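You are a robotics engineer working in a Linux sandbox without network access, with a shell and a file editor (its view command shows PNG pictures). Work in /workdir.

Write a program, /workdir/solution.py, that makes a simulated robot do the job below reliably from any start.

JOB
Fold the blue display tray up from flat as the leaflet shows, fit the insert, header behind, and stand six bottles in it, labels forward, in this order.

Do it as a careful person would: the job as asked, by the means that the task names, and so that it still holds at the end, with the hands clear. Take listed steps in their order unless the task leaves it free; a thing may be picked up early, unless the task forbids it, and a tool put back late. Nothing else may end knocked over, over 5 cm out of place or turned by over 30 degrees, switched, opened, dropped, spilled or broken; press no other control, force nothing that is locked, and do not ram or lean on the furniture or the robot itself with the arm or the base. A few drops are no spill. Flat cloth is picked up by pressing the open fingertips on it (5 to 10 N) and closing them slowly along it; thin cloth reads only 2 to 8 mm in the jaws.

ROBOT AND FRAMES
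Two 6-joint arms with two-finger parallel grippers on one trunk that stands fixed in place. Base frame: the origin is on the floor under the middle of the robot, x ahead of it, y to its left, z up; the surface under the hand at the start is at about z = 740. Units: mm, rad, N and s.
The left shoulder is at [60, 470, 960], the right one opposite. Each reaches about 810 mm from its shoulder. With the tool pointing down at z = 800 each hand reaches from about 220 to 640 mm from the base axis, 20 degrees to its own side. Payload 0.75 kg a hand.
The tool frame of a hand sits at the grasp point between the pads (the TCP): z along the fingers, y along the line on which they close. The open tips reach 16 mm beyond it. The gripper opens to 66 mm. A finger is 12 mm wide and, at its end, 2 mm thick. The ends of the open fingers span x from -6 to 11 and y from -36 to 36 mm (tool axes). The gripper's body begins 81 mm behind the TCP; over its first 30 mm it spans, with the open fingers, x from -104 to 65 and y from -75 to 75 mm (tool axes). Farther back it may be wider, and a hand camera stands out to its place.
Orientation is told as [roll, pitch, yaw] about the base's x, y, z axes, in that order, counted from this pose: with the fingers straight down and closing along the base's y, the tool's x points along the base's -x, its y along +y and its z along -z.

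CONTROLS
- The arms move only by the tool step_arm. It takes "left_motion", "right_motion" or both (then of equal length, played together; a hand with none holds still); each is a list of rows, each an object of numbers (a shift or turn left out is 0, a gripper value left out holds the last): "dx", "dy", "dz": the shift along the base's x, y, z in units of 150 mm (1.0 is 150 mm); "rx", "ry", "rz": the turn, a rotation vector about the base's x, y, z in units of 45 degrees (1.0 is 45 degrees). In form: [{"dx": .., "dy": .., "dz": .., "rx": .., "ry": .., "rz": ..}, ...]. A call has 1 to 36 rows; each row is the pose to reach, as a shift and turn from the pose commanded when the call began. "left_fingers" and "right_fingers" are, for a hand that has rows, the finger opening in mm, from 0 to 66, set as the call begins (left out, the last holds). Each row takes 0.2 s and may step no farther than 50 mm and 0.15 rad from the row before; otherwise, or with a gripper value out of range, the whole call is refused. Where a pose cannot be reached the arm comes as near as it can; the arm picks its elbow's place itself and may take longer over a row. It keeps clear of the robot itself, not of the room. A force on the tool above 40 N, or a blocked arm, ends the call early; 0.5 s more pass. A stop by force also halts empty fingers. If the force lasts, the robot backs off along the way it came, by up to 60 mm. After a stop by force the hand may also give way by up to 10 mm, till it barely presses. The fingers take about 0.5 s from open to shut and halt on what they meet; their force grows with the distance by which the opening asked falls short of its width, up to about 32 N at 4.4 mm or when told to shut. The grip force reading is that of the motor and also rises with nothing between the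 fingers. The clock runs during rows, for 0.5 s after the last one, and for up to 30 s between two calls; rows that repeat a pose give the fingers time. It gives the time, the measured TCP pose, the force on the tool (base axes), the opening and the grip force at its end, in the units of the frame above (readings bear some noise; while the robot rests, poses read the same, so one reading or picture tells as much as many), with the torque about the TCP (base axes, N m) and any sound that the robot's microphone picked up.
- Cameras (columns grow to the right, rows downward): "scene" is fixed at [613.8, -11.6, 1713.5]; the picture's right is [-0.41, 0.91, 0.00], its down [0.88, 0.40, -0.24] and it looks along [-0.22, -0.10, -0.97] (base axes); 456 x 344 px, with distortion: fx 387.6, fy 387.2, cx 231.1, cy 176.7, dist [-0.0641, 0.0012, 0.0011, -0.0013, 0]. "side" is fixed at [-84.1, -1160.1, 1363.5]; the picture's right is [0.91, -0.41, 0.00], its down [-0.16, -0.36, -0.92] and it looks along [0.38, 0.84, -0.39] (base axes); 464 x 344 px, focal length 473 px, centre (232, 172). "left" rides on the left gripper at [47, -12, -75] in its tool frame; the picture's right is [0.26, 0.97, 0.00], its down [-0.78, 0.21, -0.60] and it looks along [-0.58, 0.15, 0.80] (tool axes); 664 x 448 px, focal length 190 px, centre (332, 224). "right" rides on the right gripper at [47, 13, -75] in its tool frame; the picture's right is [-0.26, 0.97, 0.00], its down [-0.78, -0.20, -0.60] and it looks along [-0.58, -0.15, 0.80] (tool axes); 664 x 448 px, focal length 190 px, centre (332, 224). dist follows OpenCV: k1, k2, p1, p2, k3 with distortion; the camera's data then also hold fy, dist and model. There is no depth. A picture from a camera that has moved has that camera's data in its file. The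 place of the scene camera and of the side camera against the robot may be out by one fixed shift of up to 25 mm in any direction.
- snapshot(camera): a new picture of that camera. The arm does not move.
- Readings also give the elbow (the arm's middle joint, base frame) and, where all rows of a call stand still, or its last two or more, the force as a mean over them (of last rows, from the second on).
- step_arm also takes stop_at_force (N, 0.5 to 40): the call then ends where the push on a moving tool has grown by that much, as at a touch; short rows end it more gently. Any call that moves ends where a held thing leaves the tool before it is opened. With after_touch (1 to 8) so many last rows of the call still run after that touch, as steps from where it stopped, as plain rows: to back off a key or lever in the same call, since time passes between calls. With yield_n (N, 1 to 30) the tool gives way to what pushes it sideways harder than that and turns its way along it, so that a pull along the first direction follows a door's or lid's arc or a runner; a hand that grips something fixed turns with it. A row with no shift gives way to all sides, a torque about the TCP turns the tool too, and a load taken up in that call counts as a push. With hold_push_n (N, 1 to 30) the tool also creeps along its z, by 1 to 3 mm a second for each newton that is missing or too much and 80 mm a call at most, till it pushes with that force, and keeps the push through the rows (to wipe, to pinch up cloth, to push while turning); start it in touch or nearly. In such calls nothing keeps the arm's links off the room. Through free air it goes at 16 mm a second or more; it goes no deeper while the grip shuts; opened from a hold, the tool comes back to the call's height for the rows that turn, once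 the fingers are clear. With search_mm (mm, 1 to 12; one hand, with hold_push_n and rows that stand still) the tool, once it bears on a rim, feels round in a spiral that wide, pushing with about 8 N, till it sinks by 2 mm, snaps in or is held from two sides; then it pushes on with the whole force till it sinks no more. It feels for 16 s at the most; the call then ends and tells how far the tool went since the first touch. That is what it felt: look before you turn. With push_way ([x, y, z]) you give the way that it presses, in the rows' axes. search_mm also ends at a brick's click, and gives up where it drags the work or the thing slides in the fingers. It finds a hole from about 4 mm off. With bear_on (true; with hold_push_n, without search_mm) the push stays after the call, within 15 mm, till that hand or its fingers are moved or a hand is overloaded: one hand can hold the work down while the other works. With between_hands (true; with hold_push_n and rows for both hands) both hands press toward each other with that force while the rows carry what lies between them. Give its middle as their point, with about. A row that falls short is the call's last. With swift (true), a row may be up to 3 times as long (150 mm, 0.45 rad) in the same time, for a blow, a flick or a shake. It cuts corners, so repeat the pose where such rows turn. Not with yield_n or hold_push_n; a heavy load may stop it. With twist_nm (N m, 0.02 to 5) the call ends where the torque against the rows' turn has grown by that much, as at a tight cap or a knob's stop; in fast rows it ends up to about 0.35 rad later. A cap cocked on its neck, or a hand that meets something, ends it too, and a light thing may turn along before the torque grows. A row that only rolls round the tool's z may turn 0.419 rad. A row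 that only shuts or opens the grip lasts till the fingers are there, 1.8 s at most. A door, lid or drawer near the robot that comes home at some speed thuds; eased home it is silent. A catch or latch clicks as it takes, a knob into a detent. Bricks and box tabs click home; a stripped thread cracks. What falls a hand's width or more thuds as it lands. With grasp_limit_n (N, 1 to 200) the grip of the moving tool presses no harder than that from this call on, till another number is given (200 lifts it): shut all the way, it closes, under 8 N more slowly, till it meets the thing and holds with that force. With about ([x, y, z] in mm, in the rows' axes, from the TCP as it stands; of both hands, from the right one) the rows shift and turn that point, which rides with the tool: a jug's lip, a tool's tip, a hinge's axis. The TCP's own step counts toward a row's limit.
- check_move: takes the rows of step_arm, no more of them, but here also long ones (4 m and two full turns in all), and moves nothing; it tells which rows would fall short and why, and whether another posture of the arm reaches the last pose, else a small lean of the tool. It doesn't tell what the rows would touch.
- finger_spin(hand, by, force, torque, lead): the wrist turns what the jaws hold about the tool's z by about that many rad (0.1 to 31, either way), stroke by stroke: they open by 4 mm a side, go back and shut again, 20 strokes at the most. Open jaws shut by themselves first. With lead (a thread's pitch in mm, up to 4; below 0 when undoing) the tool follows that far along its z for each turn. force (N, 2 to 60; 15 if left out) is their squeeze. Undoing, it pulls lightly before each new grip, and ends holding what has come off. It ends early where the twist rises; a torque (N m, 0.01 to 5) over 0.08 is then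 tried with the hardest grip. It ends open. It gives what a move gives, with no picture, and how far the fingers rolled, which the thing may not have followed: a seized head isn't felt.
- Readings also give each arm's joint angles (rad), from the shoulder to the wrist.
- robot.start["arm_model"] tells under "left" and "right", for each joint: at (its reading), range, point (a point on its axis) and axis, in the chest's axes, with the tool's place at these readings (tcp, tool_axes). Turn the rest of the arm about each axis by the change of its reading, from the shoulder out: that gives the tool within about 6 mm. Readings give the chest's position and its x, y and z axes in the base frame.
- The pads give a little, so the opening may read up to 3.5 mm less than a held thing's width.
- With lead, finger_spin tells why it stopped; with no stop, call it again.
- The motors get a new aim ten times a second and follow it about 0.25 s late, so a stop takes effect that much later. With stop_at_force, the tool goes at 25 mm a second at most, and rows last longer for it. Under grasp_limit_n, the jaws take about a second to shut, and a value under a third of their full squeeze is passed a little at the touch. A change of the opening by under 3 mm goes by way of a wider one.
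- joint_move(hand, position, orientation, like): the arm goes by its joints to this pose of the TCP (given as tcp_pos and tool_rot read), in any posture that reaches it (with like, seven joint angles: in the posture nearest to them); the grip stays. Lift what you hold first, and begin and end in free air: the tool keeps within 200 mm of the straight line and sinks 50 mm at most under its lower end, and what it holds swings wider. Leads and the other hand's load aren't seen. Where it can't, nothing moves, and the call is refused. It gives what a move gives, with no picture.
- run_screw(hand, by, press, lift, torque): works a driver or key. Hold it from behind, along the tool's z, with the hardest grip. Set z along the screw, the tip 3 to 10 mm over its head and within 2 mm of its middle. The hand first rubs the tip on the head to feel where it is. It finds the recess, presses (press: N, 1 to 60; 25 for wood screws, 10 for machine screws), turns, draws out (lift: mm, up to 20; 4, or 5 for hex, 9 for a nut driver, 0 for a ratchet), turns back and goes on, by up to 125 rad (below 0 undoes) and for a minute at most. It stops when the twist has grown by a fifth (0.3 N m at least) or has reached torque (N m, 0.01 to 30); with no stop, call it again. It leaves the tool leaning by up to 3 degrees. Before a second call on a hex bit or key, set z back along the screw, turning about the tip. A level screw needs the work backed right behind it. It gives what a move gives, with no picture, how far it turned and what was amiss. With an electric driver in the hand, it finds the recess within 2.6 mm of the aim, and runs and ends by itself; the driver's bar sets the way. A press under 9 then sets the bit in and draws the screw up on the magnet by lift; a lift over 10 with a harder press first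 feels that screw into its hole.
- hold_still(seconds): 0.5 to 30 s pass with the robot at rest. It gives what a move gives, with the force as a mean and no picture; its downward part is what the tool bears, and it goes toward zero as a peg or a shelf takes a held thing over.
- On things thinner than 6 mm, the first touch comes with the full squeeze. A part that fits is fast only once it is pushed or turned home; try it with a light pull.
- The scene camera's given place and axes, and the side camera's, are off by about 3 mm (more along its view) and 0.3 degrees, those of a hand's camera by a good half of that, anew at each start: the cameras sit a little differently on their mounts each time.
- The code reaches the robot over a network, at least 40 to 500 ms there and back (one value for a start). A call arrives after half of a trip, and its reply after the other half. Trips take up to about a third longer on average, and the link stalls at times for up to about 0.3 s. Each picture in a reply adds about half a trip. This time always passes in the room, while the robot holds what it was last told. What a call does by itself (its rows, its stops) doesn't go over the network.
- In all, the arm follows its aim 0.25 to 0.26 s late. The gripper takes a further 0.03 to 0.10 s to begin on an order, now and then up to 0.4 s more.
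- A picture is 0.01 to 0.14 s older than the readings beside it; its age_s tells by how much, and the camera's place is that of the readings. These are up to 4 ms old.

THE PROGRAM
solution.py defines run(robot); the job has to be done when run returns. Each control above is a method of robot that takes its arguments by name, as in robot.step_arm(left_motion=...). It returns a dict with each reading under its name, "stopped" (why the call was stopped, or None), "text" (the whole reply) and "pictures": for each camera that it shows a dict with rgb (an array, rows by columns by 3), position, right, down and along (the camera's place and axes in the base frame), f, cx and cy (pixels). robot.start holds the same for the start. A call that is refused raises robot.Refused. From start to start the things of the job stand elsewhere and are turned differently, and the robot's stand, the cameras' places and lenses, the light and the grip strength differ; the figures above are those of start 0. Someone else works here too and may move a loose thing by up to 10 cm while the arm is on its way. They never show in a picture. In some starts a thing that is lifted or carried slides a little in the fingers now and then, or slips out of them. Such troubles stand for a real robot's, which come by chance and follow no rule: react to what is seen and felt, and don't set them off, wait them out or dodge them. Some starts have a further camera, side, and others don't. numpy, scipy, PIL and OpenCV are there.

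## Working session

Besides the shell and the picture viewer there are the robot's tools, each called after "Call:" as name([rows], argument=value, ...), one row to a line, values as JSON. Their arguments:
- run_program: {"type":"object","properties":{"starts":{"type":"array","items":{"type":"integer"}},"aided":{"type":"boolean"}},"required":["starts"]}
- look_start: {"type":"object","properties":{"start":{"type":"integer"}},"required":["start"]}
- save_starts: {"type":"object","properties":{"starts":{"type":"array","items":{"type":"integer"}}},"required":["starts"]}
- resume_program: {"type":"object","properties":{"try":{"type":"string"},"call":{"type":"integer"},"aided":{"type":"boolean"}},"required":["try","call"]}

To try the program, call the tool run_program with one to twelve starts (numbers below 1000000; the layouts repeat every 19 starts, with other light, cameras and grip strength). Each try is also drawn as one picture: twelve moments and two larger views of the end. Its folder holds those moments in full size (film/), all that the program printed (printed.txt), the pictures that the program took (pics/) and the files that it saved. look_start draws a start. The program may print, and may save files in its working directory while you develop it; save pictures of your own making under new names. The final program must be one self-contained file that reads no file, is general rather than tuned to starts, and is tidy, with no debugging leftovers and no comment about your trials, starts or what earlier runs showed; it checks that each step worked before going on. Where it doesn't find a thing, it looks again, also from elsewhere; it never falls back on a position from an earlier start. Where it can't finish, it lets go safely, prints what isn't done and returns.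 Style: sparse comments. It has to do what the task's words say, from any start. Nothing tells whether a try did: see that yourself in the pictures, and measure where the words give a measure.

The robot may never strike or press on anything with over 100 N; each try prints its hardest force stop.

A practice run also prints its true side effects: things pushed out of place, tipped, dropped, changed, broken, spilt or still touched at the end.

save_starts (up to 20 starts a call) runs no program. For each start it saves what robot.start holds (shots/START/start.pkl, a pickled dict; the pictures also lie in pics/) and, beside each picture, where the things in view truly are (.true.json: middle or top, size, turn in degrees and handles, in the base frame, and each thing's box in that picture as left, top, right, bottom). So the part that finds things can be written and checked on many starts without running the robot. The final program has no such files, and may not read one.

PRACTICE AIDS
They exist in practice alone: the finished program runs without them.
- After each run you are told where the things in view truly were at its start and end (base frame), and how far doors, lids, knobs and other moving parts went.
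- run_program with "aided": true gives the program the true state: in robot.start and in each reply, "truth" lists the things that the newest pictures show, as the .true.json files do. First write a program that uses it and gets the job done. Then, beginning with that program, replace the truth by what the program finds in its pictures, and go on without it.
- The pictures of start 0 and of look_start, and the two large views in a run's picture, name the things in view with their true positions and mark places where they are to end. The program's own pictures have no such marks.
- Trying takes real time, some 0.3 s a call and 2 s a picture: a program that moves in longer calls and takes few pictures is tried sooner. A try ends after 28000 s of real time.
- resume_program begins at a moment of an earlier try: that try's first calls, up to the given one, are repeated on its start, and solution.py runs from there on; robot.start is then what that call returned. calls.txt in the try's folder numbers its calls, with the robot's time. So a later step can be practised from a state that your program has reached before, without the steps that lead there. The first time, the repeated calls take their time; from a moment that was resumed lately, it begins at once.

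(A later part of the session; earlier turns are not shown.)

Call:
run_program(starts=[321,226,305,317,240,241,242,243,244,246], aided=true)

```text
start 321: the program ran to its end; ended at 1266 s after 689 calls; force stops 0; side effects: none; picture: runs/064_start321/film.png
truly, at the start (base frame, mm): blue display tray middle [403.0, -126.0, 741.0], turned 127.0 degrees; white display insert middle [406.0, -449.0, 802.0], turned 14.0 degrees; syrup bottle middle [503.0, 106.0, 788.0], turned -24.0 degrees; syrup bottle middle [302.0, 221.0, 788.0], turned 63.0 degrees; syrup bottle middle [396.0, 151.0, 788.0], turned -152.0 degrees; syrup bottle middle [373.0, 231.0, 788.0], turned -30.0 degrees; syrup bottle middle [591.0, 171.0, 788.0], turned -86.0 degrees; syrup bottle middle [514.0, 171.0, 788.0], turned -166.0 degrees; blue display tray back wall middle [337.0, -175.0, 741.0], turned to -0.0 degrees (shut 90.0, open 0.0); blue display tray right back ear middle [270.0, -83.0, 741.0], turned to -0.0 degrees (shut 90.0, open 0.0); blue display tray right outer wall middle [334.0, -34.0, 741.0], turned to 0.0 degrees (shut 90.0, open 0.0); blue display tray right wall top middle [319.0, -13.0, 741.0], turned to -0.0 degrees (shut 90.0, open 0.0); blue display tray right inner wall middle [304.0, 7.0, 741.0], turned to -0.0 degrees (shut 90.0, open 0.0); blue display tray front wall middle [469.0, -76.0, 741.0], turned to -0.0 degrees (shut 90.0, open 0.0); blue display tray right front ear middle [399.0, 14.0, 741.0], turned to -0.0 degrees (shut 90.0, open 0.0); blue display tray left back ear middle [407.0, -265.0, 741.0], turned to 0.0 degrees (shut 90.0, open 0.0)
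truly, at the end (base frame, mm): blue display tray middle [350.0, 37.0, 741.0], turned -93.0 degrees; white display insert middle [352.0, 37.0, 804.0], turned -93.0 degrees; syrup bottle middle [374.0, 91.0, 790.0], turned -91.0 degrees; syrup bottle middle [369.0, -18.0, 790.0], turned -90.0 degrees; syrup bottle middle [371.0, 36.0, 790.0], turned -91.0 degrees; syrup bottle middle [321.0, -16.0, 790.0], turned -92.0 degrees; syrup bottle middle [327.0, 92.0, 790.0], turned -91.0 degrees; syrup bottle middle [324.0, 38.0, 790.0], turned -93.0 degrees
truly, parts that move: blue display tray back wall turns from 90 (shut) to 0 (open) degrees: -0 at the start, -0 to 144 on the way, 88 at the end; blue display tray right back ear turns from 90 (shut) to 0 (open) degrees: -0 at the start, -6.4 to 144.8 on the way, 89.5 at the end; blue display tray right outer wall turns from 90 (shut) to 0 (open) degrees: 0 at the start, 0 to 90.6 on the way, 89.4 at the end; blue display tray right wall top turns from 90 (shut) to 0 (open) degrees: -0 at the start, -0.1 to 103.9 on the way, 87.8 at the end; blue display tray right inner wall turns from 90 (shut) to 0 (open) degrees: -0 at the start, -0.1 to 106.1 on the way, 91.8 at the end; blue display tray front wall turns from 90 (shut) to 0 (open) degrees: -0 at the start, -0 to 146.2 on the way, 87.1 at the end; blue display tray right front ear turns from 90 (shut) to 0 (open) degrees: -0 at the start, -10.5 to 146.1 on the way, 89.5 at the end; blue display tray left back ear turns from 90 (shut) to 0 (open) degrees: 0 at the start, -6.5 to 144.8 on the way, 89.5 at the end

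start 226: the program ran to its end; ended at 1245 s after 604 calls; force stops 0; side effects: none; picture: runs/064_start226/film.png
truly, at the start (base frame, mm): blue display tray middle [403.0, -126.0, 741.0], turned 127.0 degrees; white display insert middle [407.0, -449.0, 802.0], turned 14.0 degrees; syrup bottle middle [503.0, 106.0, 788.0], turned -24.0 degrees; syrup bottle middle [302.0, 221.0, 788.0], turned 63.0 degrees; syrup bottle middle [396.0, 151.0, 788.0], turned -152.0 degrees; syrup bottle middle [373.0, 231.0, 788.0], turned -30.0 degrees; syrup bottle middle [591.0, 172.0, 788.0], turned -86.0 degrees; syrup bottle middle [514.0, 172.0, 788.0], turned -166.0 degrees; blue display tray back wall middle [337.0, -175.0, 741.0], turned to -0.0 degrees (shut 90.0, open 0.0); blue display tray right back ear middle [270.0, -83.0, 741.0], turned to -0.0 degrees (shut 90.0, open 0.0); blue display tray right outer wall middle [334.0, -34.0, 741.0], turned to 0.0 degrees (shut 90.0, open 0.0); blue display tray right wall top middle [319.0, -13.0, 741.0], turned to -0.0 degrees (shut 90.0, open 0.0); blue display tray left back ear middle [407.0, -265.0, 741.0], turned to 0.0 degrees (shut 90.0, open 0.0); blue display tray right inner wall middle [304.0, 7.0, 741.0], turned to -0.0 degrees (shut 90.0, open 0.0); blue display tray front wall middle [469.0, -76.0, 741.0], turned to -0.0 degrees (shut 90.0, open 0.0); blue display tray left outer wall middle [472.0, -217.0, 741.0], turned to 0.0 degrees (shut 90.0, open 0.0)
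truly, at the end (base frame, mm): blue display tray middle [352.0, 36.0, 741.0], turned -90.0 degrees; white display insert middle [354.0, 35.0, 804.0], turned -90.0 degrees; syrup bottle middle [372.0, 90.0, 790.0], turned -87.0 degrees; syrup bottle middle [326.0, -19.0, 790.0], turned -90.0 degrees; syrup bottle middle [373.0, 34.0, 790.0], turned -89.0 degrees; syrup bottle middle [372.0, -19.0, 790.0], turned -88.0 degrees; syrup bottle middle [326.0, 89.0, 790.0], turned -87.0 degrees; syrup bottle middle [324.0, 34.0, 790.0], turned -90.0 degrees
truly, parts that move: blue display tray back wall turns from 90 (shut) to 0 (open) degrees: -0 at the start, -0 to 143.9 on the way, 88.2 at the end; blue display tray right back ear turns from 90 (shut) to 0 (open) degrees: -0 at the start, -6.3 to 145.2 on the way, 89.5 at the end; blue display tray right outer wall turns from 90 (shut) to 0 (open) degrees: 0 at the start, 0 to 90.6 on the way, 89.4 at the end; blue display tray right wall top turns from 90 (shut) to 0 (open) degrees: -0 at the start, -0 to 103.7 on the way, 88.5 at the end; blue display tray left back ear turns from 90 (shut) to 0 (open) degrees: 0 at the start, -6.5 to 146.3 on the way, 89.5 at the end; blue display tray right inner wall turns from 90 (shut) to 0 (open) degrees: -0 at the start, -0.1 to 108.6 on the way, 91.1 at the end; blue display tray front wall turns from 90 (shut) to 0 (open) degrees: -0 at the start, -0 to 146.4 on the way, 86.9 at the end; blue display tray left outer wall turns from 90 (shut) to 0 (open) degrees: 0 at the start, 0 to 90.6 on the way, 89.4 at the end

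start 305: the program ran to its end; ended at 1266 s after 576 calls; force stops 0; side effects: none; picture: runs/064_start305/film.png
truly, at the start (base frame, mm): blue display tray middle [447.0, -122.0, 741.0], turned -140.0 degrees; white display insert middle [419.0, -531.0, 802.0], turned -169.0 degrees; syrup bottle middle [362.0, 156.0, 788.0], turned -33.0 degrees; syrup bottle middle [283.0, 243.0, 788.0], turned 30.0 degrees; syrup bottle middle [585.0, 173.0, 788.0], turned -69.0 degrees; syrup bottle middle [390.0, 253.0, 788.0], turned -1.0 degrees; syrup bottle middle [575.0, 79.0, 788.0], turned -123.0 degrees; syrup bottle middle [553.0, 294.0, 788.0], turned -173.0 degrees; blue display tray right front ear middle [308.0, -134.0, 741.0], turned to -0.0 degrees (shut 90.0, open 0.0); blue display tray front wall middle [394.0, -59.0, 741.0], turned to -0.0 degrees (shut 90.0, open 0.0); blue display tray right outer wall middle [359.0, -196.0, 741.0], turned to 0.0 degrees (shut 90.0, open 0.0); blue display tray right wall top middle [340.0, -212.0, 741.0], turned to -0.0 degrees (shut 90.0, open 0.0); blue display tray right inner wall middle [320.0, -229.0, 741.0], turned to -0.0 degrees (shut 90.0, open 0.0); blue display tray right back ear middle [412.0, -257.0, 741.0], turned to -0.0 degrees (shut 90.0, open 0.0); blue display tray left front ear middle [481.0, 13.0, 741.0], turned to -0.0 degrees (shut 90.0, open 0.0); blue display tray back wall middle [500.0, -184.0, 741.0], turned to -0.0 degrees (shut 90.0, open 0.0)
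truly, at the end (base frame, mm): blue display tray middle [346.0, 41.0, 741.0], turned -89.0 degrees; white display insert middle [348.0, 42.0, 804.0], turned -89.0 degrees; syrup bottle middle [367.0, 43.0, 790.0], turned -88.0 degrees; syrup bottle middle [321.0, -13.0, 790.0], turned -88.0 degrees; syrup bottle middle [318.0, 96.0, 790.0], turned -85.0 degrees; syrup bottle middle [369.0, -11.0, 790.0], turned -87.0 degrees; syrup bottle middle [319.0, 41.0, 790.0], turned -88.0 degrees; syrup bottle middle [367.0, 96.0, 790.0], turned -89.0 degrees
truly, parts that move: blue display tray right front ear turns from 90 (shut) to 0 (open) degrees: -0 at the start, -7.3 to 147.2 on the way, 89.5 at the end; blue display tray front wall turns from 90 (shut) to 0 (open) degrees: -0 at the start, -0 to 144.5 on the way, 88.3 at the end; blue display tray right outer wall turns from 90 (shut) to 0 (open) degrees: 0 at the start, 0 to 90.6 on the way, 89.4 at the end; blue display tray right wall top turns from 90 (shut) to 0 (open) degrees: -0 at the start, -0 to 104.2 on the way, 89.7 at the end; blue display tray right inner wall turns from 90 (shut) to 0 (open) degrees: -0 at the start, -0 to 106.7 on the way, 90.7 at the end; blue display tray right back ear turns from 90 (shut) to 0 (open) degrees: -0 at the start, -9.7 to 143.8 on the way, 89.5 at the end; blue display tray left front ear turns from 90 (shut) to 0 (open) degrees: -0 at the start, -7.2 to 146.2 on the way, 89.5 at the end; blue display tray back wall turns from 90 (shut) to 0 (open) degrees: -0 at the start, -0 to 145.8 on the way, 86.1 at the end

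start 317: the program ran to its end; ended at 1283 s after 632 calls; force stops 0; side effects: none; picture: runs/064_start317/film.png
truly, at the start (base frame, mm): blue display tray middle [417.0, -132.0, 741.0], turned 124.0 degrees; white display insert middle [397.0, -450.0, 802.0], turned 60.0 degrees; syrup bottle middle [381.0, 111.0, 788.0], turned -40.0 degrees; syrup bottle middle [379.0, 272.0, 788.0], turned -171.0 degrees; syrup bottle middle [519.0, 83.0, 788.0], turned -57.0 degrees; syrup bottle middle [310.0, 175.0, 788.0], turned 131.0 degrees; syrup bottle middle [523.0, 191.0, 788.0], turned -95.0 degrees; syrup bottle middle [404.0, 191.0, 788.0], turned -156.0 degrees; blue display tray right inner wall middle [325.0, 6.0, 741.0], turned to -0.0 degrees (shut 90.0, open 0.0); blue display tray right wall top middle [339.0, -15.0, 741.0], turned to -0.0 degrees (shut 90.0, open 0.0); blue display tray right front ear middle [421.0, 7.0, 741.0], turned to -0.0 degrees (shut 90.0, open 0.0); blue display tray right outer wall middle [354.0, -37.0, 741.0], turned to 0.0 degrees (shut 90.0, open 0.0); blue display tray back wall middle [349.0, -178.0, 741.0], turned to -0.0 degrees (shut 90.0, open 0.0); blue display tray right back ear middle [287.0, -82.0, 741.0], turned to -0.0 degrees (shut 90.0, open 0.0); blue display tray front wall middle [486.0, -86.0, 741.0], turned to -0.0 degrees (shut 90.0, open 0.0); blue display tray left back ear middle [414.0, -271.0, 741.0], turned to 0.0 degrees (shut 90.0, open 0.0)
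truly, at the end (base frame, mm): blue display tray middle [348.0, 32.0, 741.0], turned -90.0 degrees; white display insert middle [350.0, 33.0, 804.0], turned -90.0 degrees; syrup bottle middle [370.0, 86.0, 790.0], turned -89.0 degrees; syrup bottle middle [369.0, -20.0, 790.0], turned -86.0 degrees; syrup bottle middle [322.0, 86.0, 790.0], turned -88.0 degrees; syrup bottle middle [319.0, -20.0, 790.0], turned -88.0 degrees; syrup bottle middle [321.0, 32.0, 790.0], turned -90.0 degrees; syrup bottle middle [369.0, 33.0, 790.0], turned -90.0 degrees
truly, parts that move: blue display tray right inner wall turns from 90 (shut) to 0 (open) degrees: -0 at the start, -0.1 to 106.5 on the way, 90.7 at the end; blue display tray right wall top turns from 90 (shut) to 0 (open) degrees: -0 at the start, -0 to 103.9 on the way, 88.9 at the end; blue display tray right front ear turns from 90 (shut) to 0 (open) degrees: -0 at the start, -9.2 to 147.4 on the way, 89.5 at the end; blue display tray right outer wall turns from 90 (shut) to 0 (open) degrees: 0 at the start, -0.3 to 90.6 on the way, 89.4 at the end; blue display tray back wall turns from 90 (shut) to 0 (open) degrees: -0 at the start, -0 to 144.4 on the way, 88.1 at the end; blue display tray right back ear turns from 90 (shut) to 0 (open) degrees: -0 at the start, -7.1 to 145.7 on the way, 89.5 at the end; blue display tray front wall turns from 90 (shut) to 0 (open) degrees: -0 at the start, -0 to 145.5 on the way, 87.6 at the end; blue display tray left back ear turns from 90 (shut) to 0 (open) degrees: 0 at the start, -7.2 to 147 on the way, 89.5 at the end

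start 240: the program ran to its end; ended at 1112 s after 617 calls; force stops 0; side effects: none; picture: runs/064_start240/film.png
truly, at the start (base frame, mm): blue display tray middle [460.0, -162.0, 741.0], turned -126.0 degrees; white display insert middle [427.0, -621.0, 802.0], turned 96.0 degrees; syrup bottle middle [319.0, -29.0, 788.0], turned -25.0 degrees; syrup bottle middle [340.0, 86.0, 788.0], turned -7.0 degrees; syrup bottle middle [452.0, 78.0, 788.0], turned -89.0 degrees; syrup bottle middle [485.0, 181.0, 788.0], turned 11.0 degrees; syrup bottle middle [535.0, 68.0, 788.0], turned -117.0 degrees; syrup bottle middle [409.0, 151.0, 788.0], turned 80.0 degrees; blue display tray right outer wall middle [392.0, -255.0, 741.0], turned to 0.0 degrees (shut 90.0, open 0.0); blue display tray right wall top middle [377.0, -276.0, 741.0], turned to -0.0 degrees (shut 90.0, open 0.0); blue display tray right inner wall middle [362.0, -296.0, 741.0], turned to -0.0 degrees (shut 90.0, open 0.0); blue display tray right back ear middle [458.0, -302.0, 741.0], turned to 0.0 degrees (shut 90.0, open 0.0); blue display tray right front ear middle [328.0, -207.0, 741.0], turned to 0.0 degrees (shut 90.0, open 0.0); blue display tray back wall middle [526.0, -211.0, 741.0], turned to -0.0 degrees (shut 90.0, open 0.0); blue display tray front wall middle [394.0, -114.0, 741.0], turned to -0.0 degrees (shut 90.0, open 0.0); blue display tray left outer wall middle [528.0, -70.0, 741.0], turned to 0.0 degrees (shut 90.0, open 0.0)
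truly, at the end (base frame, mm): blue display tray middle [349.0, 38.0, 741.0], turned -90.0 degrees; white display insert middle [350.0, 37.0, 804.0], turned -90.0 degrees; syrup bottle middle [321.0, 38.0, 790.0], turned -90.0 degrees; syrup bottle middle [322.0, -16.0, 790.0], turned -90.0 degrees; syrup bottle middle [368.0, 90.0, 790.0], turned -88.0 degrees; syrup bottle middle [368.0, 37.0, 790.0], turned -91.0 degrees; syrup bottle middle [320.0, 91.0, 790.0], turned -89.0 degrees; syrup bottle middle [369.0, -16.0, 790.0], turned -87.0 degrees; grey closure tray middle [455.0, 890.0, 746.0], turned -90.0 degrees
truly, parts that move: blue display tray right outer wall turns from 90 (shut) to 0 (open) degrees: 0 at the start, 0 to 90.6 on the way, 89.4 at the end; blue display tray right wall top turns from 90 (shut) to 0 (open) degrees: -0 at the start, -0 to 104 on the way, 89 at the end; blue display tray right inner wall turns from 90 (shut) to 0 (open) degrees: -0 at the start, -0 to 106.4 on the way, 91.4 at the end; blue display tray right back ear turns from 90 (shut) to 0 (open) degrees: 0 at the start, -9.4 to 146.4 on the way, 89.5 at the end; blue display tray right front ear turns from 90 (shut) to 0 (open) degrees: 0 at the start, -6.8 to 146.1 on the way, 89.5 at the end; blue display tray back wall turns from 90 (shut) to 0 (open) degrees: -0 at the start, -0 to 145.6 on the way, 86.6 at the end; blue display tray front wall turns from 90 (shut) to 0 (open) degrees: -0 at the start, -0 to 144.2 on the way, 88.2 at the end; blue display tray left outer wall turns from 90 (shut) to 0 (open) degrees: 0 at the start, 0 to 90.6 on the way, 89.4 at the end

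start 241: the program ran to its end; ended at 1216 s after 512 calls; force stops 2, the hardest at 45 N; side effects: dp bottle4 broken; picture: runs/064_start241/film.png
truly, at the start (base frame, mm): blue display tray middle [417.0, -132.0, 741.0], turned 124.0 degrees; white display insert middle [397.0, -450.0, 802.0], turned 60.0 degrees; syrup bottle middle [381.0, 111.0, 788.0], turned -40.0 degrees; syrup bottle middle [379.0, 272.0, 788.0], turned -171.0 degrees; syrup bottle middle [519.0, 83.0, 788.0], turned -57.0 degrees; syrup bottle middle [310.0, 175.0, 788.0], turned 131.0 degrees; syrup bottle middle [523.0, 191.0, 788.0], turned -95.0 degrees; syrup bottle middle [404.0, 191.0, 788.0], turned -156.0 degrees; blue display tray right back ear middle [287.0, -82.0, 741.0], turned to -0.0 degrees (shut 90.0, open 0.0); blue display tray back wall middle [349.0, -178.0, 741.0], turned to -0.0 degrees (shut 90.0, open 0.0); blue display tray right outer wall middle [354.0, -37.0, 741.0], turned to 0.0 degrees (shut 90.0, open 0.0); blue display tray right wall top middle [339.0, -15.0, 741.0], turned to -0.0 degrees (shut 90.0, open 0.0); blue display tray right inner wall middle [325.0, 6.0, 741.0], turned to -0.0 degrees (shut 90.0, open 0.0); blue display tray right front ear middle [421.0, 7.0, 741.0], turned to -0.0 degrees (shut 90.0, open 0.0); blue display tray front wall middle [486.0, -86.0, 741.0], turned to -0.0 degrees (shut 90.0, open 0.0); blue display tray left back ear middle [414.0, -271.0, 741.0], turned to 0.0 degrees (shut 90.0, open 0.0)
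truly, at the end (base frame, mm): blue display tray middle [417.0, -132.0, 741.0], turned 124.0 degrees; white display insert middle [397.0, -450.0, 802.0], turned 60.0 degrees; syrup bottle middle [381.0, 111.0, 788.0], turned -40.0 degrees; syrup bottle middle [377.0, 325.0, 788.0], turned -171.0 degrees; syrup bottle middle [519.0, 83.0, 788.0], turned -57.0 degrees; syrup bottle middle [498.0, 327.0, 788.0], turned 46.0 degrees; syrup bottle middle [-6931.0, -3207.0, -60015.0], turned -180.0 degrees; syrup bottle middle [437.0, 319.0, 788.0], turned -154.0 degrees; blue display tray left back ear middle [414.0, -271.0, 741.0], turned to 0.0 degrees (shut 90.0, open 0.0)
truly, parts that move: blue display tray right back ear turns from 90 (shut) to 0 (open) degrees: -0 at the start, -0 to -0 on the way, -0 at the end; blue display tray back wall turns from 90 (shut) to 0 (open) degrees: -0 at the start, -0 to -0 on the way, -0 at the end; blue display tray right outer wall turns from 90 (shut) to 0 (open) degrees: 0 at the start, 0 to 0 on the way, 0 at the end; blue display tray right wall top turns from 90 (shut) to 0 (open) degrees: -0 at the start, -0 to -0 on the way, -0 at the end; blue display tray right inner wall turns from 90 (shut) to 0 (open) degrees: -0 at the start, -0 to -0 on the way, -0 at the end; blue display tray right front ear turns from 90 (shut) to 0 (open) degrees: -0 at the start, -0 to -0 on the way, -0 at the end; blue display tray front wall turns from 90 (shut) to 0 (open) degrees: -0 at the start, -0 to -0 on the way, -0 at the end; blue display tray left back ear turns from 90 (shut) to 0 (open) degrees: 0 at the start, 0 to 0 on the way, 0 at the end

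start 242: the program ran to its end; ended at 1087 s after 604 calls; force stops 0; side effects: none; picture: runs/064_start242/film.png
truly, at the start (base frame, mm): blue display tray middle [439.0, -57.0, 741.0], turned -115.0 degrees; white display insert middle [540.0, -396.0, 802.0], turned 130.0 degrees; syrup bottle middle [290.0, 155.0, 788.0], turned -66.0 degrees; syrup bottle middle [350.0, 264.0, 788.0], turned 179.0 degrees; syrup bottle middle [352.0, 103.0, 788.0], turned -77.0 degrees; syrup bottle middle [412.0, 233.0, 788.0], turned 1.0 degrees; syrup bottle middle [597.0, 102.0, 788.0], turned -80.0 degrees; syrup bottle middle [634.0, 231.0, 788.0], turned 172.0 degrees; blue display tray right front ear middle [318.0, -126.0, 741.0], turned to 0.0 degrees (shut 90.0, open 0.0); blue display tray right outer wall middle [391.0, -160.0, 741.0], turned to 0.0 degrees (shut 90.0, open 0.0); blue display tray right wall top middle [380.0, -184.0, 741.0], turned to -0.0 degrees (shut 90.0, open 0.0); blue display tray right inner wall middle [369.0, -207.0, 741.0], turned to -0.0 degrees (shut 90.0, open 0.0); blue display tray front wall middle [364.0, -22.0, 741.0], turned to -0.0 degrees (shut 90.0, open 0.0); blue display tray right back ear middle [464.0, -194.0, 741.0], turned to 0.0 degrees (shut 90.0, open 0.0); blue display tray back wall middle [513.0, -91.0, 741.0], turned to -0.0 degrees (shut 90.0, open 0.0); blue display tray left front ear middle [414.0, 81.0, 741.0], turned to -0.0 degrees (shut 90.0, open 0.0)
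truly, at the end (base frame, mm): blue display tray middle [357.0, 39.0, 741.0], turned -89.0 degrees; white display insert middle [359.0, 39.0, 804.0], turned -89.0 degrees; syrup bottle middle [331.0, -15.0, 790.0], turned -88.0 degrees; syrup bottle middle [379.0, -15.0, 790.0], turned -89.0 degrees; syrup bottle middle [331.0, 38.0, 790.0], turned -89.0 degrees; syrup bottle middle [377.0, 40.0, 790.0], turned -89.0 degrees; syrup bottle middle [377.0, 92.0, 790.0], turned -88.0 degrees; syrup bottle middle [329.0, 91.0, 790.0], turned -88.0 degrees
truly, parts that move: blue display tray right front ear turns from 90 (shut) to 0 (open) degrees: 0 at the start, -7.2 to 146.8 on the way, 89.5 at the end; blue display tray right outer wall turns from 90 (shut) to 0 (open) degrees: 0 at the start, 0 to 90.6 on the way, 89.4 at the end; blue display tray right wall top turns from 90 (shut) to 0 (open) degrees: -0 at the start, -0 to 103.8 on the way, 88.5 at the end; blue display tray right inner wall turns from 90 (shut) to 0 (open) degrees: -0 at the start, -0 to 106.9 on the way, 91.9 at the end; blue display tray front wall turns from 90 (shut) to 0 (open) degrees: -0 at the start, -0 to 144.5 on the way, 88.5 at the end; blue display tray right back ear turns from 90 (shut) to 0 (open) degrees: 0 at the start, -10 to 145.3 on the way, 89.5 at the end; blue display tray back wall turns from 90 (shut) to 0 (open) degrees: -0 at the start, -0 to 145.9 on the way, 86.1 at the end; blue display tray left front ear turns from 90 (shut) to 0 (open) degrees: -0 at the start, -7.2 to 145.8 on the way, 89.5 at the end

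start 243: the program ran to its end; ended at 1062 s after 573 calls; force stops 0; side effects: none; picture: runs/064_start243/film.png
truly, at the start (base frame, mm): blue display tray middle [452.0, -167.0, 741.0], turned -81.0 degrees; white display insert middle [442.0, -568.0, 802.0], turned -62.0 degrees; syrup bottle middle [297.0, -21.0, 788.0], turned -52.0 degrees; syrup bottle middle [320.0, 59.0, 788.0], turned -122.0 degrees; syrup bottle middle [443.0, 51.0, 788.0], turned -88.0 degrees; syrup bottle middle [456.0, 192.0, 788.0], turned 18.0 degrees; syrup bottle middle [408.0, 118.0, 788.0], turned -137.0 degrees; syrup bottle middle [620.0, 109.0, 788.0], turned -168.0 degrees; blue display tray front wall middle [371.0, -180.0, 741.0], turned to -0.0 degrees (shut 90.0, open 0.0); blue display tray right front ear middle [391.0, -293.0, 741.0], turned to 0.0 degrees (shut 90.0, open 0.0); blue display tray right outer wall middle [470.0, -280.0, 741.0], turned to 0.0 degrees (shut 90.0, open 0.0); blue display tray left front ear middle [354.0, -68.0, 741.0], turned to -0.0 degrees (shut 90.0, open 0.0); blue display tray right wall top middle [474.0, -306.0, 741.0], turned to -0.0 degrees (shut 90.0, open 0.0); blue display tray right inner wall middle [479.0, -331.0, 741.0], turned to -0.0 degrees (shut 90.0, open 0.0); blue display tray left outer wall middle [433.0, -54.0, 741.0], turned to 0.0 degrees (shut 90.0, open 0.0); blue display tray back wall middle [533.0, -154.0, 741.0], turned to -0.0 degrees (shut 90.0, open 0.0)
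truly, at the end (base frame, mm): blue display tray middle [350.0, 39.0, 741.0], turned -90.0 degrees; white display insert middle [352.0, 39.0, 804.0], turned -90.0 degrees; syrup bottle middle [370.0, 94.0, 790.0], turned -85.0 degrees; syrup bottle middle [323.0, -15.0, 790.0], turned -90.0 degrees; syrup bottle middle [323.0, 38.0, 790.0], turned -90.0 degrees; syrup bottle middle [370.0, 40.0, 790.0], turned -87.0 degrees; syrup bottle middle [370.0, -15.0, 790.0], turned -90.0 degrees; syrup bottle middle [323.0, 93.0, 790.0], turned -88.0 degrees; grey closure tray middle [455.0, 890.0, 746.0], turned -90.0 degrees
truly, parts that move: blue display tray front wall turns from 90 (shut) to 0 (open) degrees: -0 at the start, -0 to 144 on the way, 88.3 at the end; blue display tray right front ear turns from 90 (shut) to 0 (open) degrees: 0 at the start, -6.6 to 145.9 on the way, 89.5 at the end; blue display tray right outer wall turns from 90 (shut) to 0 (open) degrees: 0 at the start, 0 to 90.6 on the way, 89.4 at the end; blue display tray left front ear turns from 90 (shut) to 0 (open) degrees: -0 at the start, -6.5 to 144.5 on the way, 89.5 at the end; blue display tray right wall top turns from 90 (shut) to 0 (open) degrees: -0 at the start, -0.1 to 104.3 on the way, 88.9 at the end; blue display tray right inner wall turns from 90 (shut) to 0 (open) degrees: -0 at the start, -0 to 107 on the way, 91.5 at the end; blue display tray left outer wall turns from 90 (shut) to 0 (open) degrees: 0 at the start, 0 to 90.6 on the way, 89.4 at the end; blue display tray back wall turns from 90 (shut) to 0 (open) degrees: -0 at the start, -0 to 146.4 on the way, 86.2 at the end

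start 244: the program ran to its end; ended at 1326 s after 620 calls; force stops 0; side effects: none; picture: runs/064_start244/film.png
truly, at the start (base frame, mm): blue display tray middle [386.0, -89.0, 741.0], turned -63.0 degrees; white display insert middle [519.0, -393.0, 802.0], turned 1.0 degrees; syrup bottle middle [334.0, 193.0, 788.0], turned -135.0 degrees; syrup bottle middle [281.0, 299.0, 788.0], turned 177.0 degrees; syrup bottle middle [402.0, 213.0, 788.0], turned -86.0 degrees; syrup bottle middle [401.0, 314.0, 788.0], turned 137.0 degrees; syrup bottle middle [514.0, 203.0, 788.0], turned -143.0 degrees; syrup bottle middle [507.0, 274.0, 788.0], turned -151.0 degrees; blue display tray left outer wall middle [334.0, 13.0, 741.0], turned to 0.0 degrees (shut 90.0, open 0.0); blue display tray left wall top middle [323.0, 36.0, 741.0], turned to -0.0 degrees (shut 90.0, open 0.0); blue display tray left front ear middle [263.0, -24.0, 741.0], turned to -0.0 degrees (shut 90.0, open 0.0); blue display tray front wall middle [312.0, -126.0, 741.0], turned to -0.0 degrees (shut 90.0, open 0.0); blue display tray left inner wall middle [311.0, 59.0, 741.0], turned to -0.0 degrees (shut 90.0, open 0.0); blue display tray left back ear middle [407.0, 48.0, 741.0], turned to 0.0 degrees (shut 90.0, open 0.0); blue display tray back wall middle [459.0, -53.0, 741.0], turned to -0.0 degrees (shut 90.0, open 0.0); blue display tray right outer wall middle [437.0, -192.0, 741.0], turned to 0.0 degrees (shut 90.0, open 0.0)
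truly, at the end (base frame, mm): blue display tray middle [347.0, 43.0, 741.0], turned -89.0 degrees; white display insert middle [349.0, 43.0, 804.0], turned -89.0 degrees; syrup bottle middle [320.0, 41.0, 790.0], turned -87.0 degrees; syrup bottle middle [369.0, -10.0, 790.0], turned -86.0 degrees; syrup bottle middle [367.0, 96.0, 790.0], turned -89.0 degrees; syrup bottle middle [321.0, -11.0, 790.0], turned -86.0 degrees; syrup bottle middle [318.0, 97.0, 790.0], turned -89.0 degrees; syrup bottle middle [368.0, 42.0, 790.0], turned -91.0 degrees
truly, parts that move: blue display tray left outer wall turns from 90 (shut) to 0 (open) degrees: 0 at the start, 0 to 90.6 on the way, 89.4 at the end; blue display tray left wall top turns from 90 (shut) to 0 (open) degrees: -0 at the start, -0 to 101.5 on the way, 87.8 at the end; blue display tray left front ear turns from 90 (shut) to 0 (open) degrees: -0 at the start, -7.6 to 144.4 on the way, 89.5 at the end; blue display tray front wall turns from 90 (shut) to 0 (open) degrees: -0 at the start, -0 to 144.7 on the way, 88.5 at the end; blue display tray left inner wall turns from 90 (shut) to 0 (open) degrees: -0 at the start, -0 to 107.1 on the way, 91.7 at the end; blue display tray left back ear turns from 90 (shut) to 0 (open) degrees: 0 at the start, -7.6 to 146.9 on the way, 89.5 at the end; blue display tray back wall turns from 90 (shut) to 0 (open) degrees: -0 at the start, -0 to 144.7 on the way, 86.2 at the end; blue display tray right outer wall turns from 90 (shut) to 0 (open) degrees: 0 at the start, 0 to 90.6 on the way, 89.4 at the end

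start 246: the program ran to its end; ended at 1194 s after 568 calls; force stops 0; side effects: none; picture: runs/064_start246/film.png
truly, at the start (base frame, mm): blue display tray middle [463.0, -83.0, 741.0], turned -119.0 degrees; white display insert middle [674.0, -340.0, 802.0], turned 25.0 degrees; syrup bottle middle [390.0, 133.0, 788.0], turned -84.0 degrees; syrup bottle middle [336.0, 218.0, 788.0], turned 42.0 degrees; syrup bottle middle [464.0, 224.0, 788.0], turned -104.0 degrees; syrup bottle middle [467.0, 339.0, 788.0], turned -17.0 degrees; syrup bottle middle [569.0, 216.0, 788.0], turned -150.0 degrees; syrup bottle middle [593.0, 327.0, 788.0], turned 50.0 degrees; blue display tray right front ear middle [337.0, -143.0, 741.0], turned to -0.0 degrees (shut 90.0, open 0.0); blue display tray front wall middle [391.0, -43.0, 741.0], turned to -0.0 degrees (shut 90.0, open 0.0); blue display tray right outer wall middle [407.0, -183.0, 741.0], turned to 0.0 degrees (shut 90.0, open 0.0); blue display tray right wall top middle [395.0, -206.0, 741.0], turned to -0.0 degrees (shut 90.0, open 0.0); blue display tray left front ear middle [448.0, 55.0, 741.0], turned to -0.0 degrees (shut 90.0, open 0.0); blue display tray right inner wall middle [382.0, -228.0, 741.0], turned to -0.0 degrees (shut 90.0, open 0.0); blue display tray left outer wall middle [519.0, 17.0, 741.0], turned to 0.0 degrees (shut 90.0, open 0.0); blue display tray right back ear middle [478.0, -222.0, 741.0], turned to -0.0 degrees (shut 90.0, open 0.0)
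truly, at the end (base frame, mm): blue display tray middle [359.0, 44.0, 741.0], turned -90.0 degrees; white display insert middle [361.0, 45.0, 804.0], turned -90.0 degrees; syrup bottle middle [333.0, 44.0, 790.0], turned -89.0 degrees; syrup bottle middle [332.0, -8.0, 790.0], turned -88.0 degrees; syrup bottle middle [379.0, -10.0, 790.0], turned -88.0 degrees; syrup bottle middle [379.0, 44.0, 790.0], turned -88.0 degrees; syrup bottle middle [333.0, 98.0, 790.0], turned -86.0 degrees; syrup bottle middle [380.0, 99.0, 790.0], turned -88.0 degrees
truly, parts that move: blue display tray right front ear turns from 90 (shut) to 0 (open) degrees: -0 at the start, -6.9 to 146.6 on the way, 89.5 at the end; blue display tray front wall turns from 90 (shut) to 0 (open) degrees: -0 at the start, -0 to 144.3 on the way, 87.8 at the end; blue display tray right outer wall turns from 90 (shut) to 0 (open) degrees: 0 at the start, 0 to 90.6 on the way, 89.4 at the end; blue display tray right wall top turns from 90 (shut) to 0 (open) degrees: -0 at the start, -0 to 104.4 on the way, 88.1 at the end; blue display tray left front ear turns from 90 (shut) to 0 (open) degrees: -0 at the start, -6.9 to 143.3 on the way, 89.5 at the end; blue display tray right inner wall turns from 90 (shut) to 0 (open) degrees: -0 at the start, -0 to 108.8 on the way, 92.3 at the end; blue display tray left outer wall turns from 90 (shut) to 0 (open) degrees: 0 at the start, -0.4 to 90.6 on the way, 89.4 at the end; blue display tray right back ear turns from 90 (shut) to 0 (open) degrees: -0 at the start, -9.5 to 146.5 on the way, 89.5 at the end
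```

```bash
cd /workdir; N=8 ./brief 064; echo; sed -n '/## step 1 /,$p' runs/064_start241/out.txt | cut -c1-210 | head -70
```

```text
== runs/064_start226 ## step 18 call 604 cpu 34
== runs/064_start240 ## step 18 call 617 cpu 36
== runs/064_start241 ## step 1 call 17 cpu 5
   !! 74 stopped in row 7 (left hand): the held thing left the tool; the commanded pose i []
moving the bottles aside: stopped in row 7 (left hand): the held thing left the tool; the commanded pose is now the measured one
   FAIL at 74 [('clear_bottles', 2007), ('clear_away', 1708), ('park', 1702), ('set_down', 1678), ('bring', 1655), ('carry', 1646), ('move', 917)]
   !! 90 stopped in row 3 (left hand): the force on the tool passed its limit at 44 N (th []
moving the bottles aside: stopped in row 3 (left hand): the force on the tool passed its limit at 44 N (the readings are from after the stop); the commanded pose is now t
   FAIL at 90 [('clear_bottles', 2007), ('clear_away', 1706), ('survey', 1588), ('stand_up', 1734), ('grasp', 1607), ('move', 917)]
   !! 91  ['heard: crash']
   !! 115 stopped in row 2 (left hand): the force on the tool passed its limit at 45 N (th []
== runs/064_start242 ## step 18 call 604 cpu 35
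== runs/064_start243 ## step 18 call 573 cpu 33
== runs/064_start244 ## step 18 call 620 cpu 36
   !! 223 stopped in row 11 (right hand): the held thing left the tool; the commanded pose []
the front wall: stopped in row 11 (right hand): the held thing left the tool; the commanded pose is now the measured one
   FAIL at 223 [('<lambda>', 2129), ('raise_wall', 1257), ('pinch_up', 1185), ('move', 917)]
bottle 6: a bottle does not go into its hole
   FAIL at 572 [('add_bottle', 2090), ('stand_in', 1809)]
== runs/064_start246 ## step 18 call 568 cpu 35
== runs/064_start305 ## step 18 call 576 cpu 38
== runs/064_start317 ## step 18 call 632 cpu 38
   !! 599 stopped in row 11 (left hand): the held thing left the tool; the commanded pose  []
bottle 6: stopped in row 11 (left hand): the held thing left the tool; the commanded pose is now the measured one
   FAIL at 599 [('add_bottle', 2090), ('stand_in', 1782), ('fetch', 1772), ('bring', 1655), ('carry', 1646), ('move', 917)]
== runs/064_start321 ## step 18 call 689 cpu 38
bottle 1: a bottle does not go into its hole
   FAIL at 530 [('add_bottle', 2090), ('stand_in', 1809)]

## step 1 call 17 cpu 5
21 lying []
21 survey 5 0
23 lying []
23 survey 5 0
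25 survey 6 0
27 hover [ 0.8 -0.5  0. ]
31 picked 27.5 33.1
31 bring low
33 tilt 0.065 0.064 -0.002
33 grip 0.065 0.000 [0.1 0.1 0.2] [0.1 0.1 0.2]
35 down 3.890806758063569
39 hover [2.1 0.4 0. ]
41 hover [ 0.2 -2.   0. ]
45 picked 26.8 33.4
45 bring low
47 tilt 0.047 0.045 0.009
47 grip 0.047 0.000 [ 0.8  0.2 -0.7] [ 0.8  0.2 -0.7]
49 down 5.150049823878007
53 hover [ 1.6 -1.7  0. ]
55 hover [ 0.5 -0.1  0. ]
59 picked 27.0 32.6
59 bring low
61 tilt 0.067 0.066 0.009
61 grip 0.067 0.000 [ 0.8 -0.1 -0. ] [ 0.8 -0.1 -0. ]
63 down 4.652139443511658
67 hover [ 1.2 -2.7  0. ]
69 hover [0.4 0.9 0. ]
73 picked 27.2 33.0
73 bring low
   !! 74 stopped in row 7 (left hand): the held thing left the tool; the commanded pose i []
moving the bottles aside: stopped in row 7 (left hand): the held thing left the tool; the commanded pose is now the measured one
   FAIL at 74 [('clear_bottles', 2007), ('clear_away', 1708), ('park', 1702), ('set_down', 1678), ('bring', 1655), ('carry', 1646), ('move', 917)]
82 lying [(array([541.9, 265.2, 757.5]), 120, 0.66), (array([535.7, 261.2, 757.5]), 103, 0.69)]
82 survey 5 0
84 lying [(array([537.8, 262.1, 757.5]), 111, 0.47)]
84 survey 5 1
86 lying [(array([538.3, 261.8, 757.5]), 110, 0.58), (array([537.6, 261.5, 757.5]), 109, 0.58)]
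86 stand up [537.6 261.5 757.5] -0.7 -0.515
89 lying [(array([539.4, 259.2, 757.5]), 111, 0.77)]
   !! 90 stopped in row 3 (left hand): the force on the tool passed its limit at 44 N (th []
moving the bottles aside: stopped in row 3 (left hand): the force on the tool passed its limit at 44 N (the readings are from after the stop); the commanded pose is now the measured one
   FAIL at 90 [('clear_bottles', 2007), ('clear_away', 1706), ('survey', 1588), ('stand_up', 1734), ('grasp', 1607), ('move', 917)]
   !! 91  ['heard: crash']
98 lying [(array([538.3, 264.2, 757.5]), 107, 0.65), (array([502.3, 309.4, 757.5]), 320, -0.37), (array([528.5, 314.3, 757.5]), 270, -0.02)]
98 survey 3 0
100 lying [(array([538. , 261.7, 757.5]), 109, 0.52)]
100 survey 4 1
102 lying [(array([538.6, 264.8, 757.5]), 106, 0.56), (array([508.9, 312.7, 757.5]), 313, -0.03)]
102 survey 4 1
104 lying [(array([538.5, 262.8, 757.5]), 111, 0.53), (array([517.5, 376.7, 757.5]), -7, -0.0)]
104 survey 4 1
106 lying []
106 survey 5 1
108 lying [(array([537.7, 261.8, 757.5]), 111, 0.36), (array([531. , 260.2, 757.5]), 77, -0.2)]
108 stand up [537.7 261.8 757.5] -0.7 -0.515
111 lying [(array([540. , 256.1, 757.5]), 107, 0.25), (array([535.1, 255. , 757.5]), 100, 0.22)]
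   !! 115 stopped in row 2 (left hand): the force on the tool passed its limit at 45 N (th []
moving the bottles aside: stopped in row 2 (left hand): the force on the tool passed its limit at 45 N (the readings are from after the stop); the commanded pose is now the measured one
   FAIL at 115 [('clear_bottles', 2007), ('clear_away', 1706), ('survey', 1588), ('stand_up', 1734), ('grasp', 1609), ('place', 930), ('move', 917)]
123 lying [(array([523.2, 314.9, 757.5]), 284, 0.22), (array([538.4, 264. , 757.5]), 108, 0.52), (array([500.5, 305.5, 757.5]), 331, -0.21)]
123 survey 3 0
125 lying [(array([538.3, 261.6, 757.5]), 111, 0.54)]
125 survey 4 1
127 lying [(array([537.9, 264.8, 757.5]), 106, 0.49), (array([536.6, 262.8, 757.5]), 96, 0.05), (array([509. , 312.5, 757.5]), 314, -0.09)]
127 survey 4 1
129 lying [(array([538.2, 262.9, 757.5]), 112, 0.49)]
129 survey 4 1
131 lying [(array([537.1, 263. , 757.5]), 105, 0.8), (array([546.4, 272.8, 757.5]), 136, 0.04)]
131 survey 4 1
```

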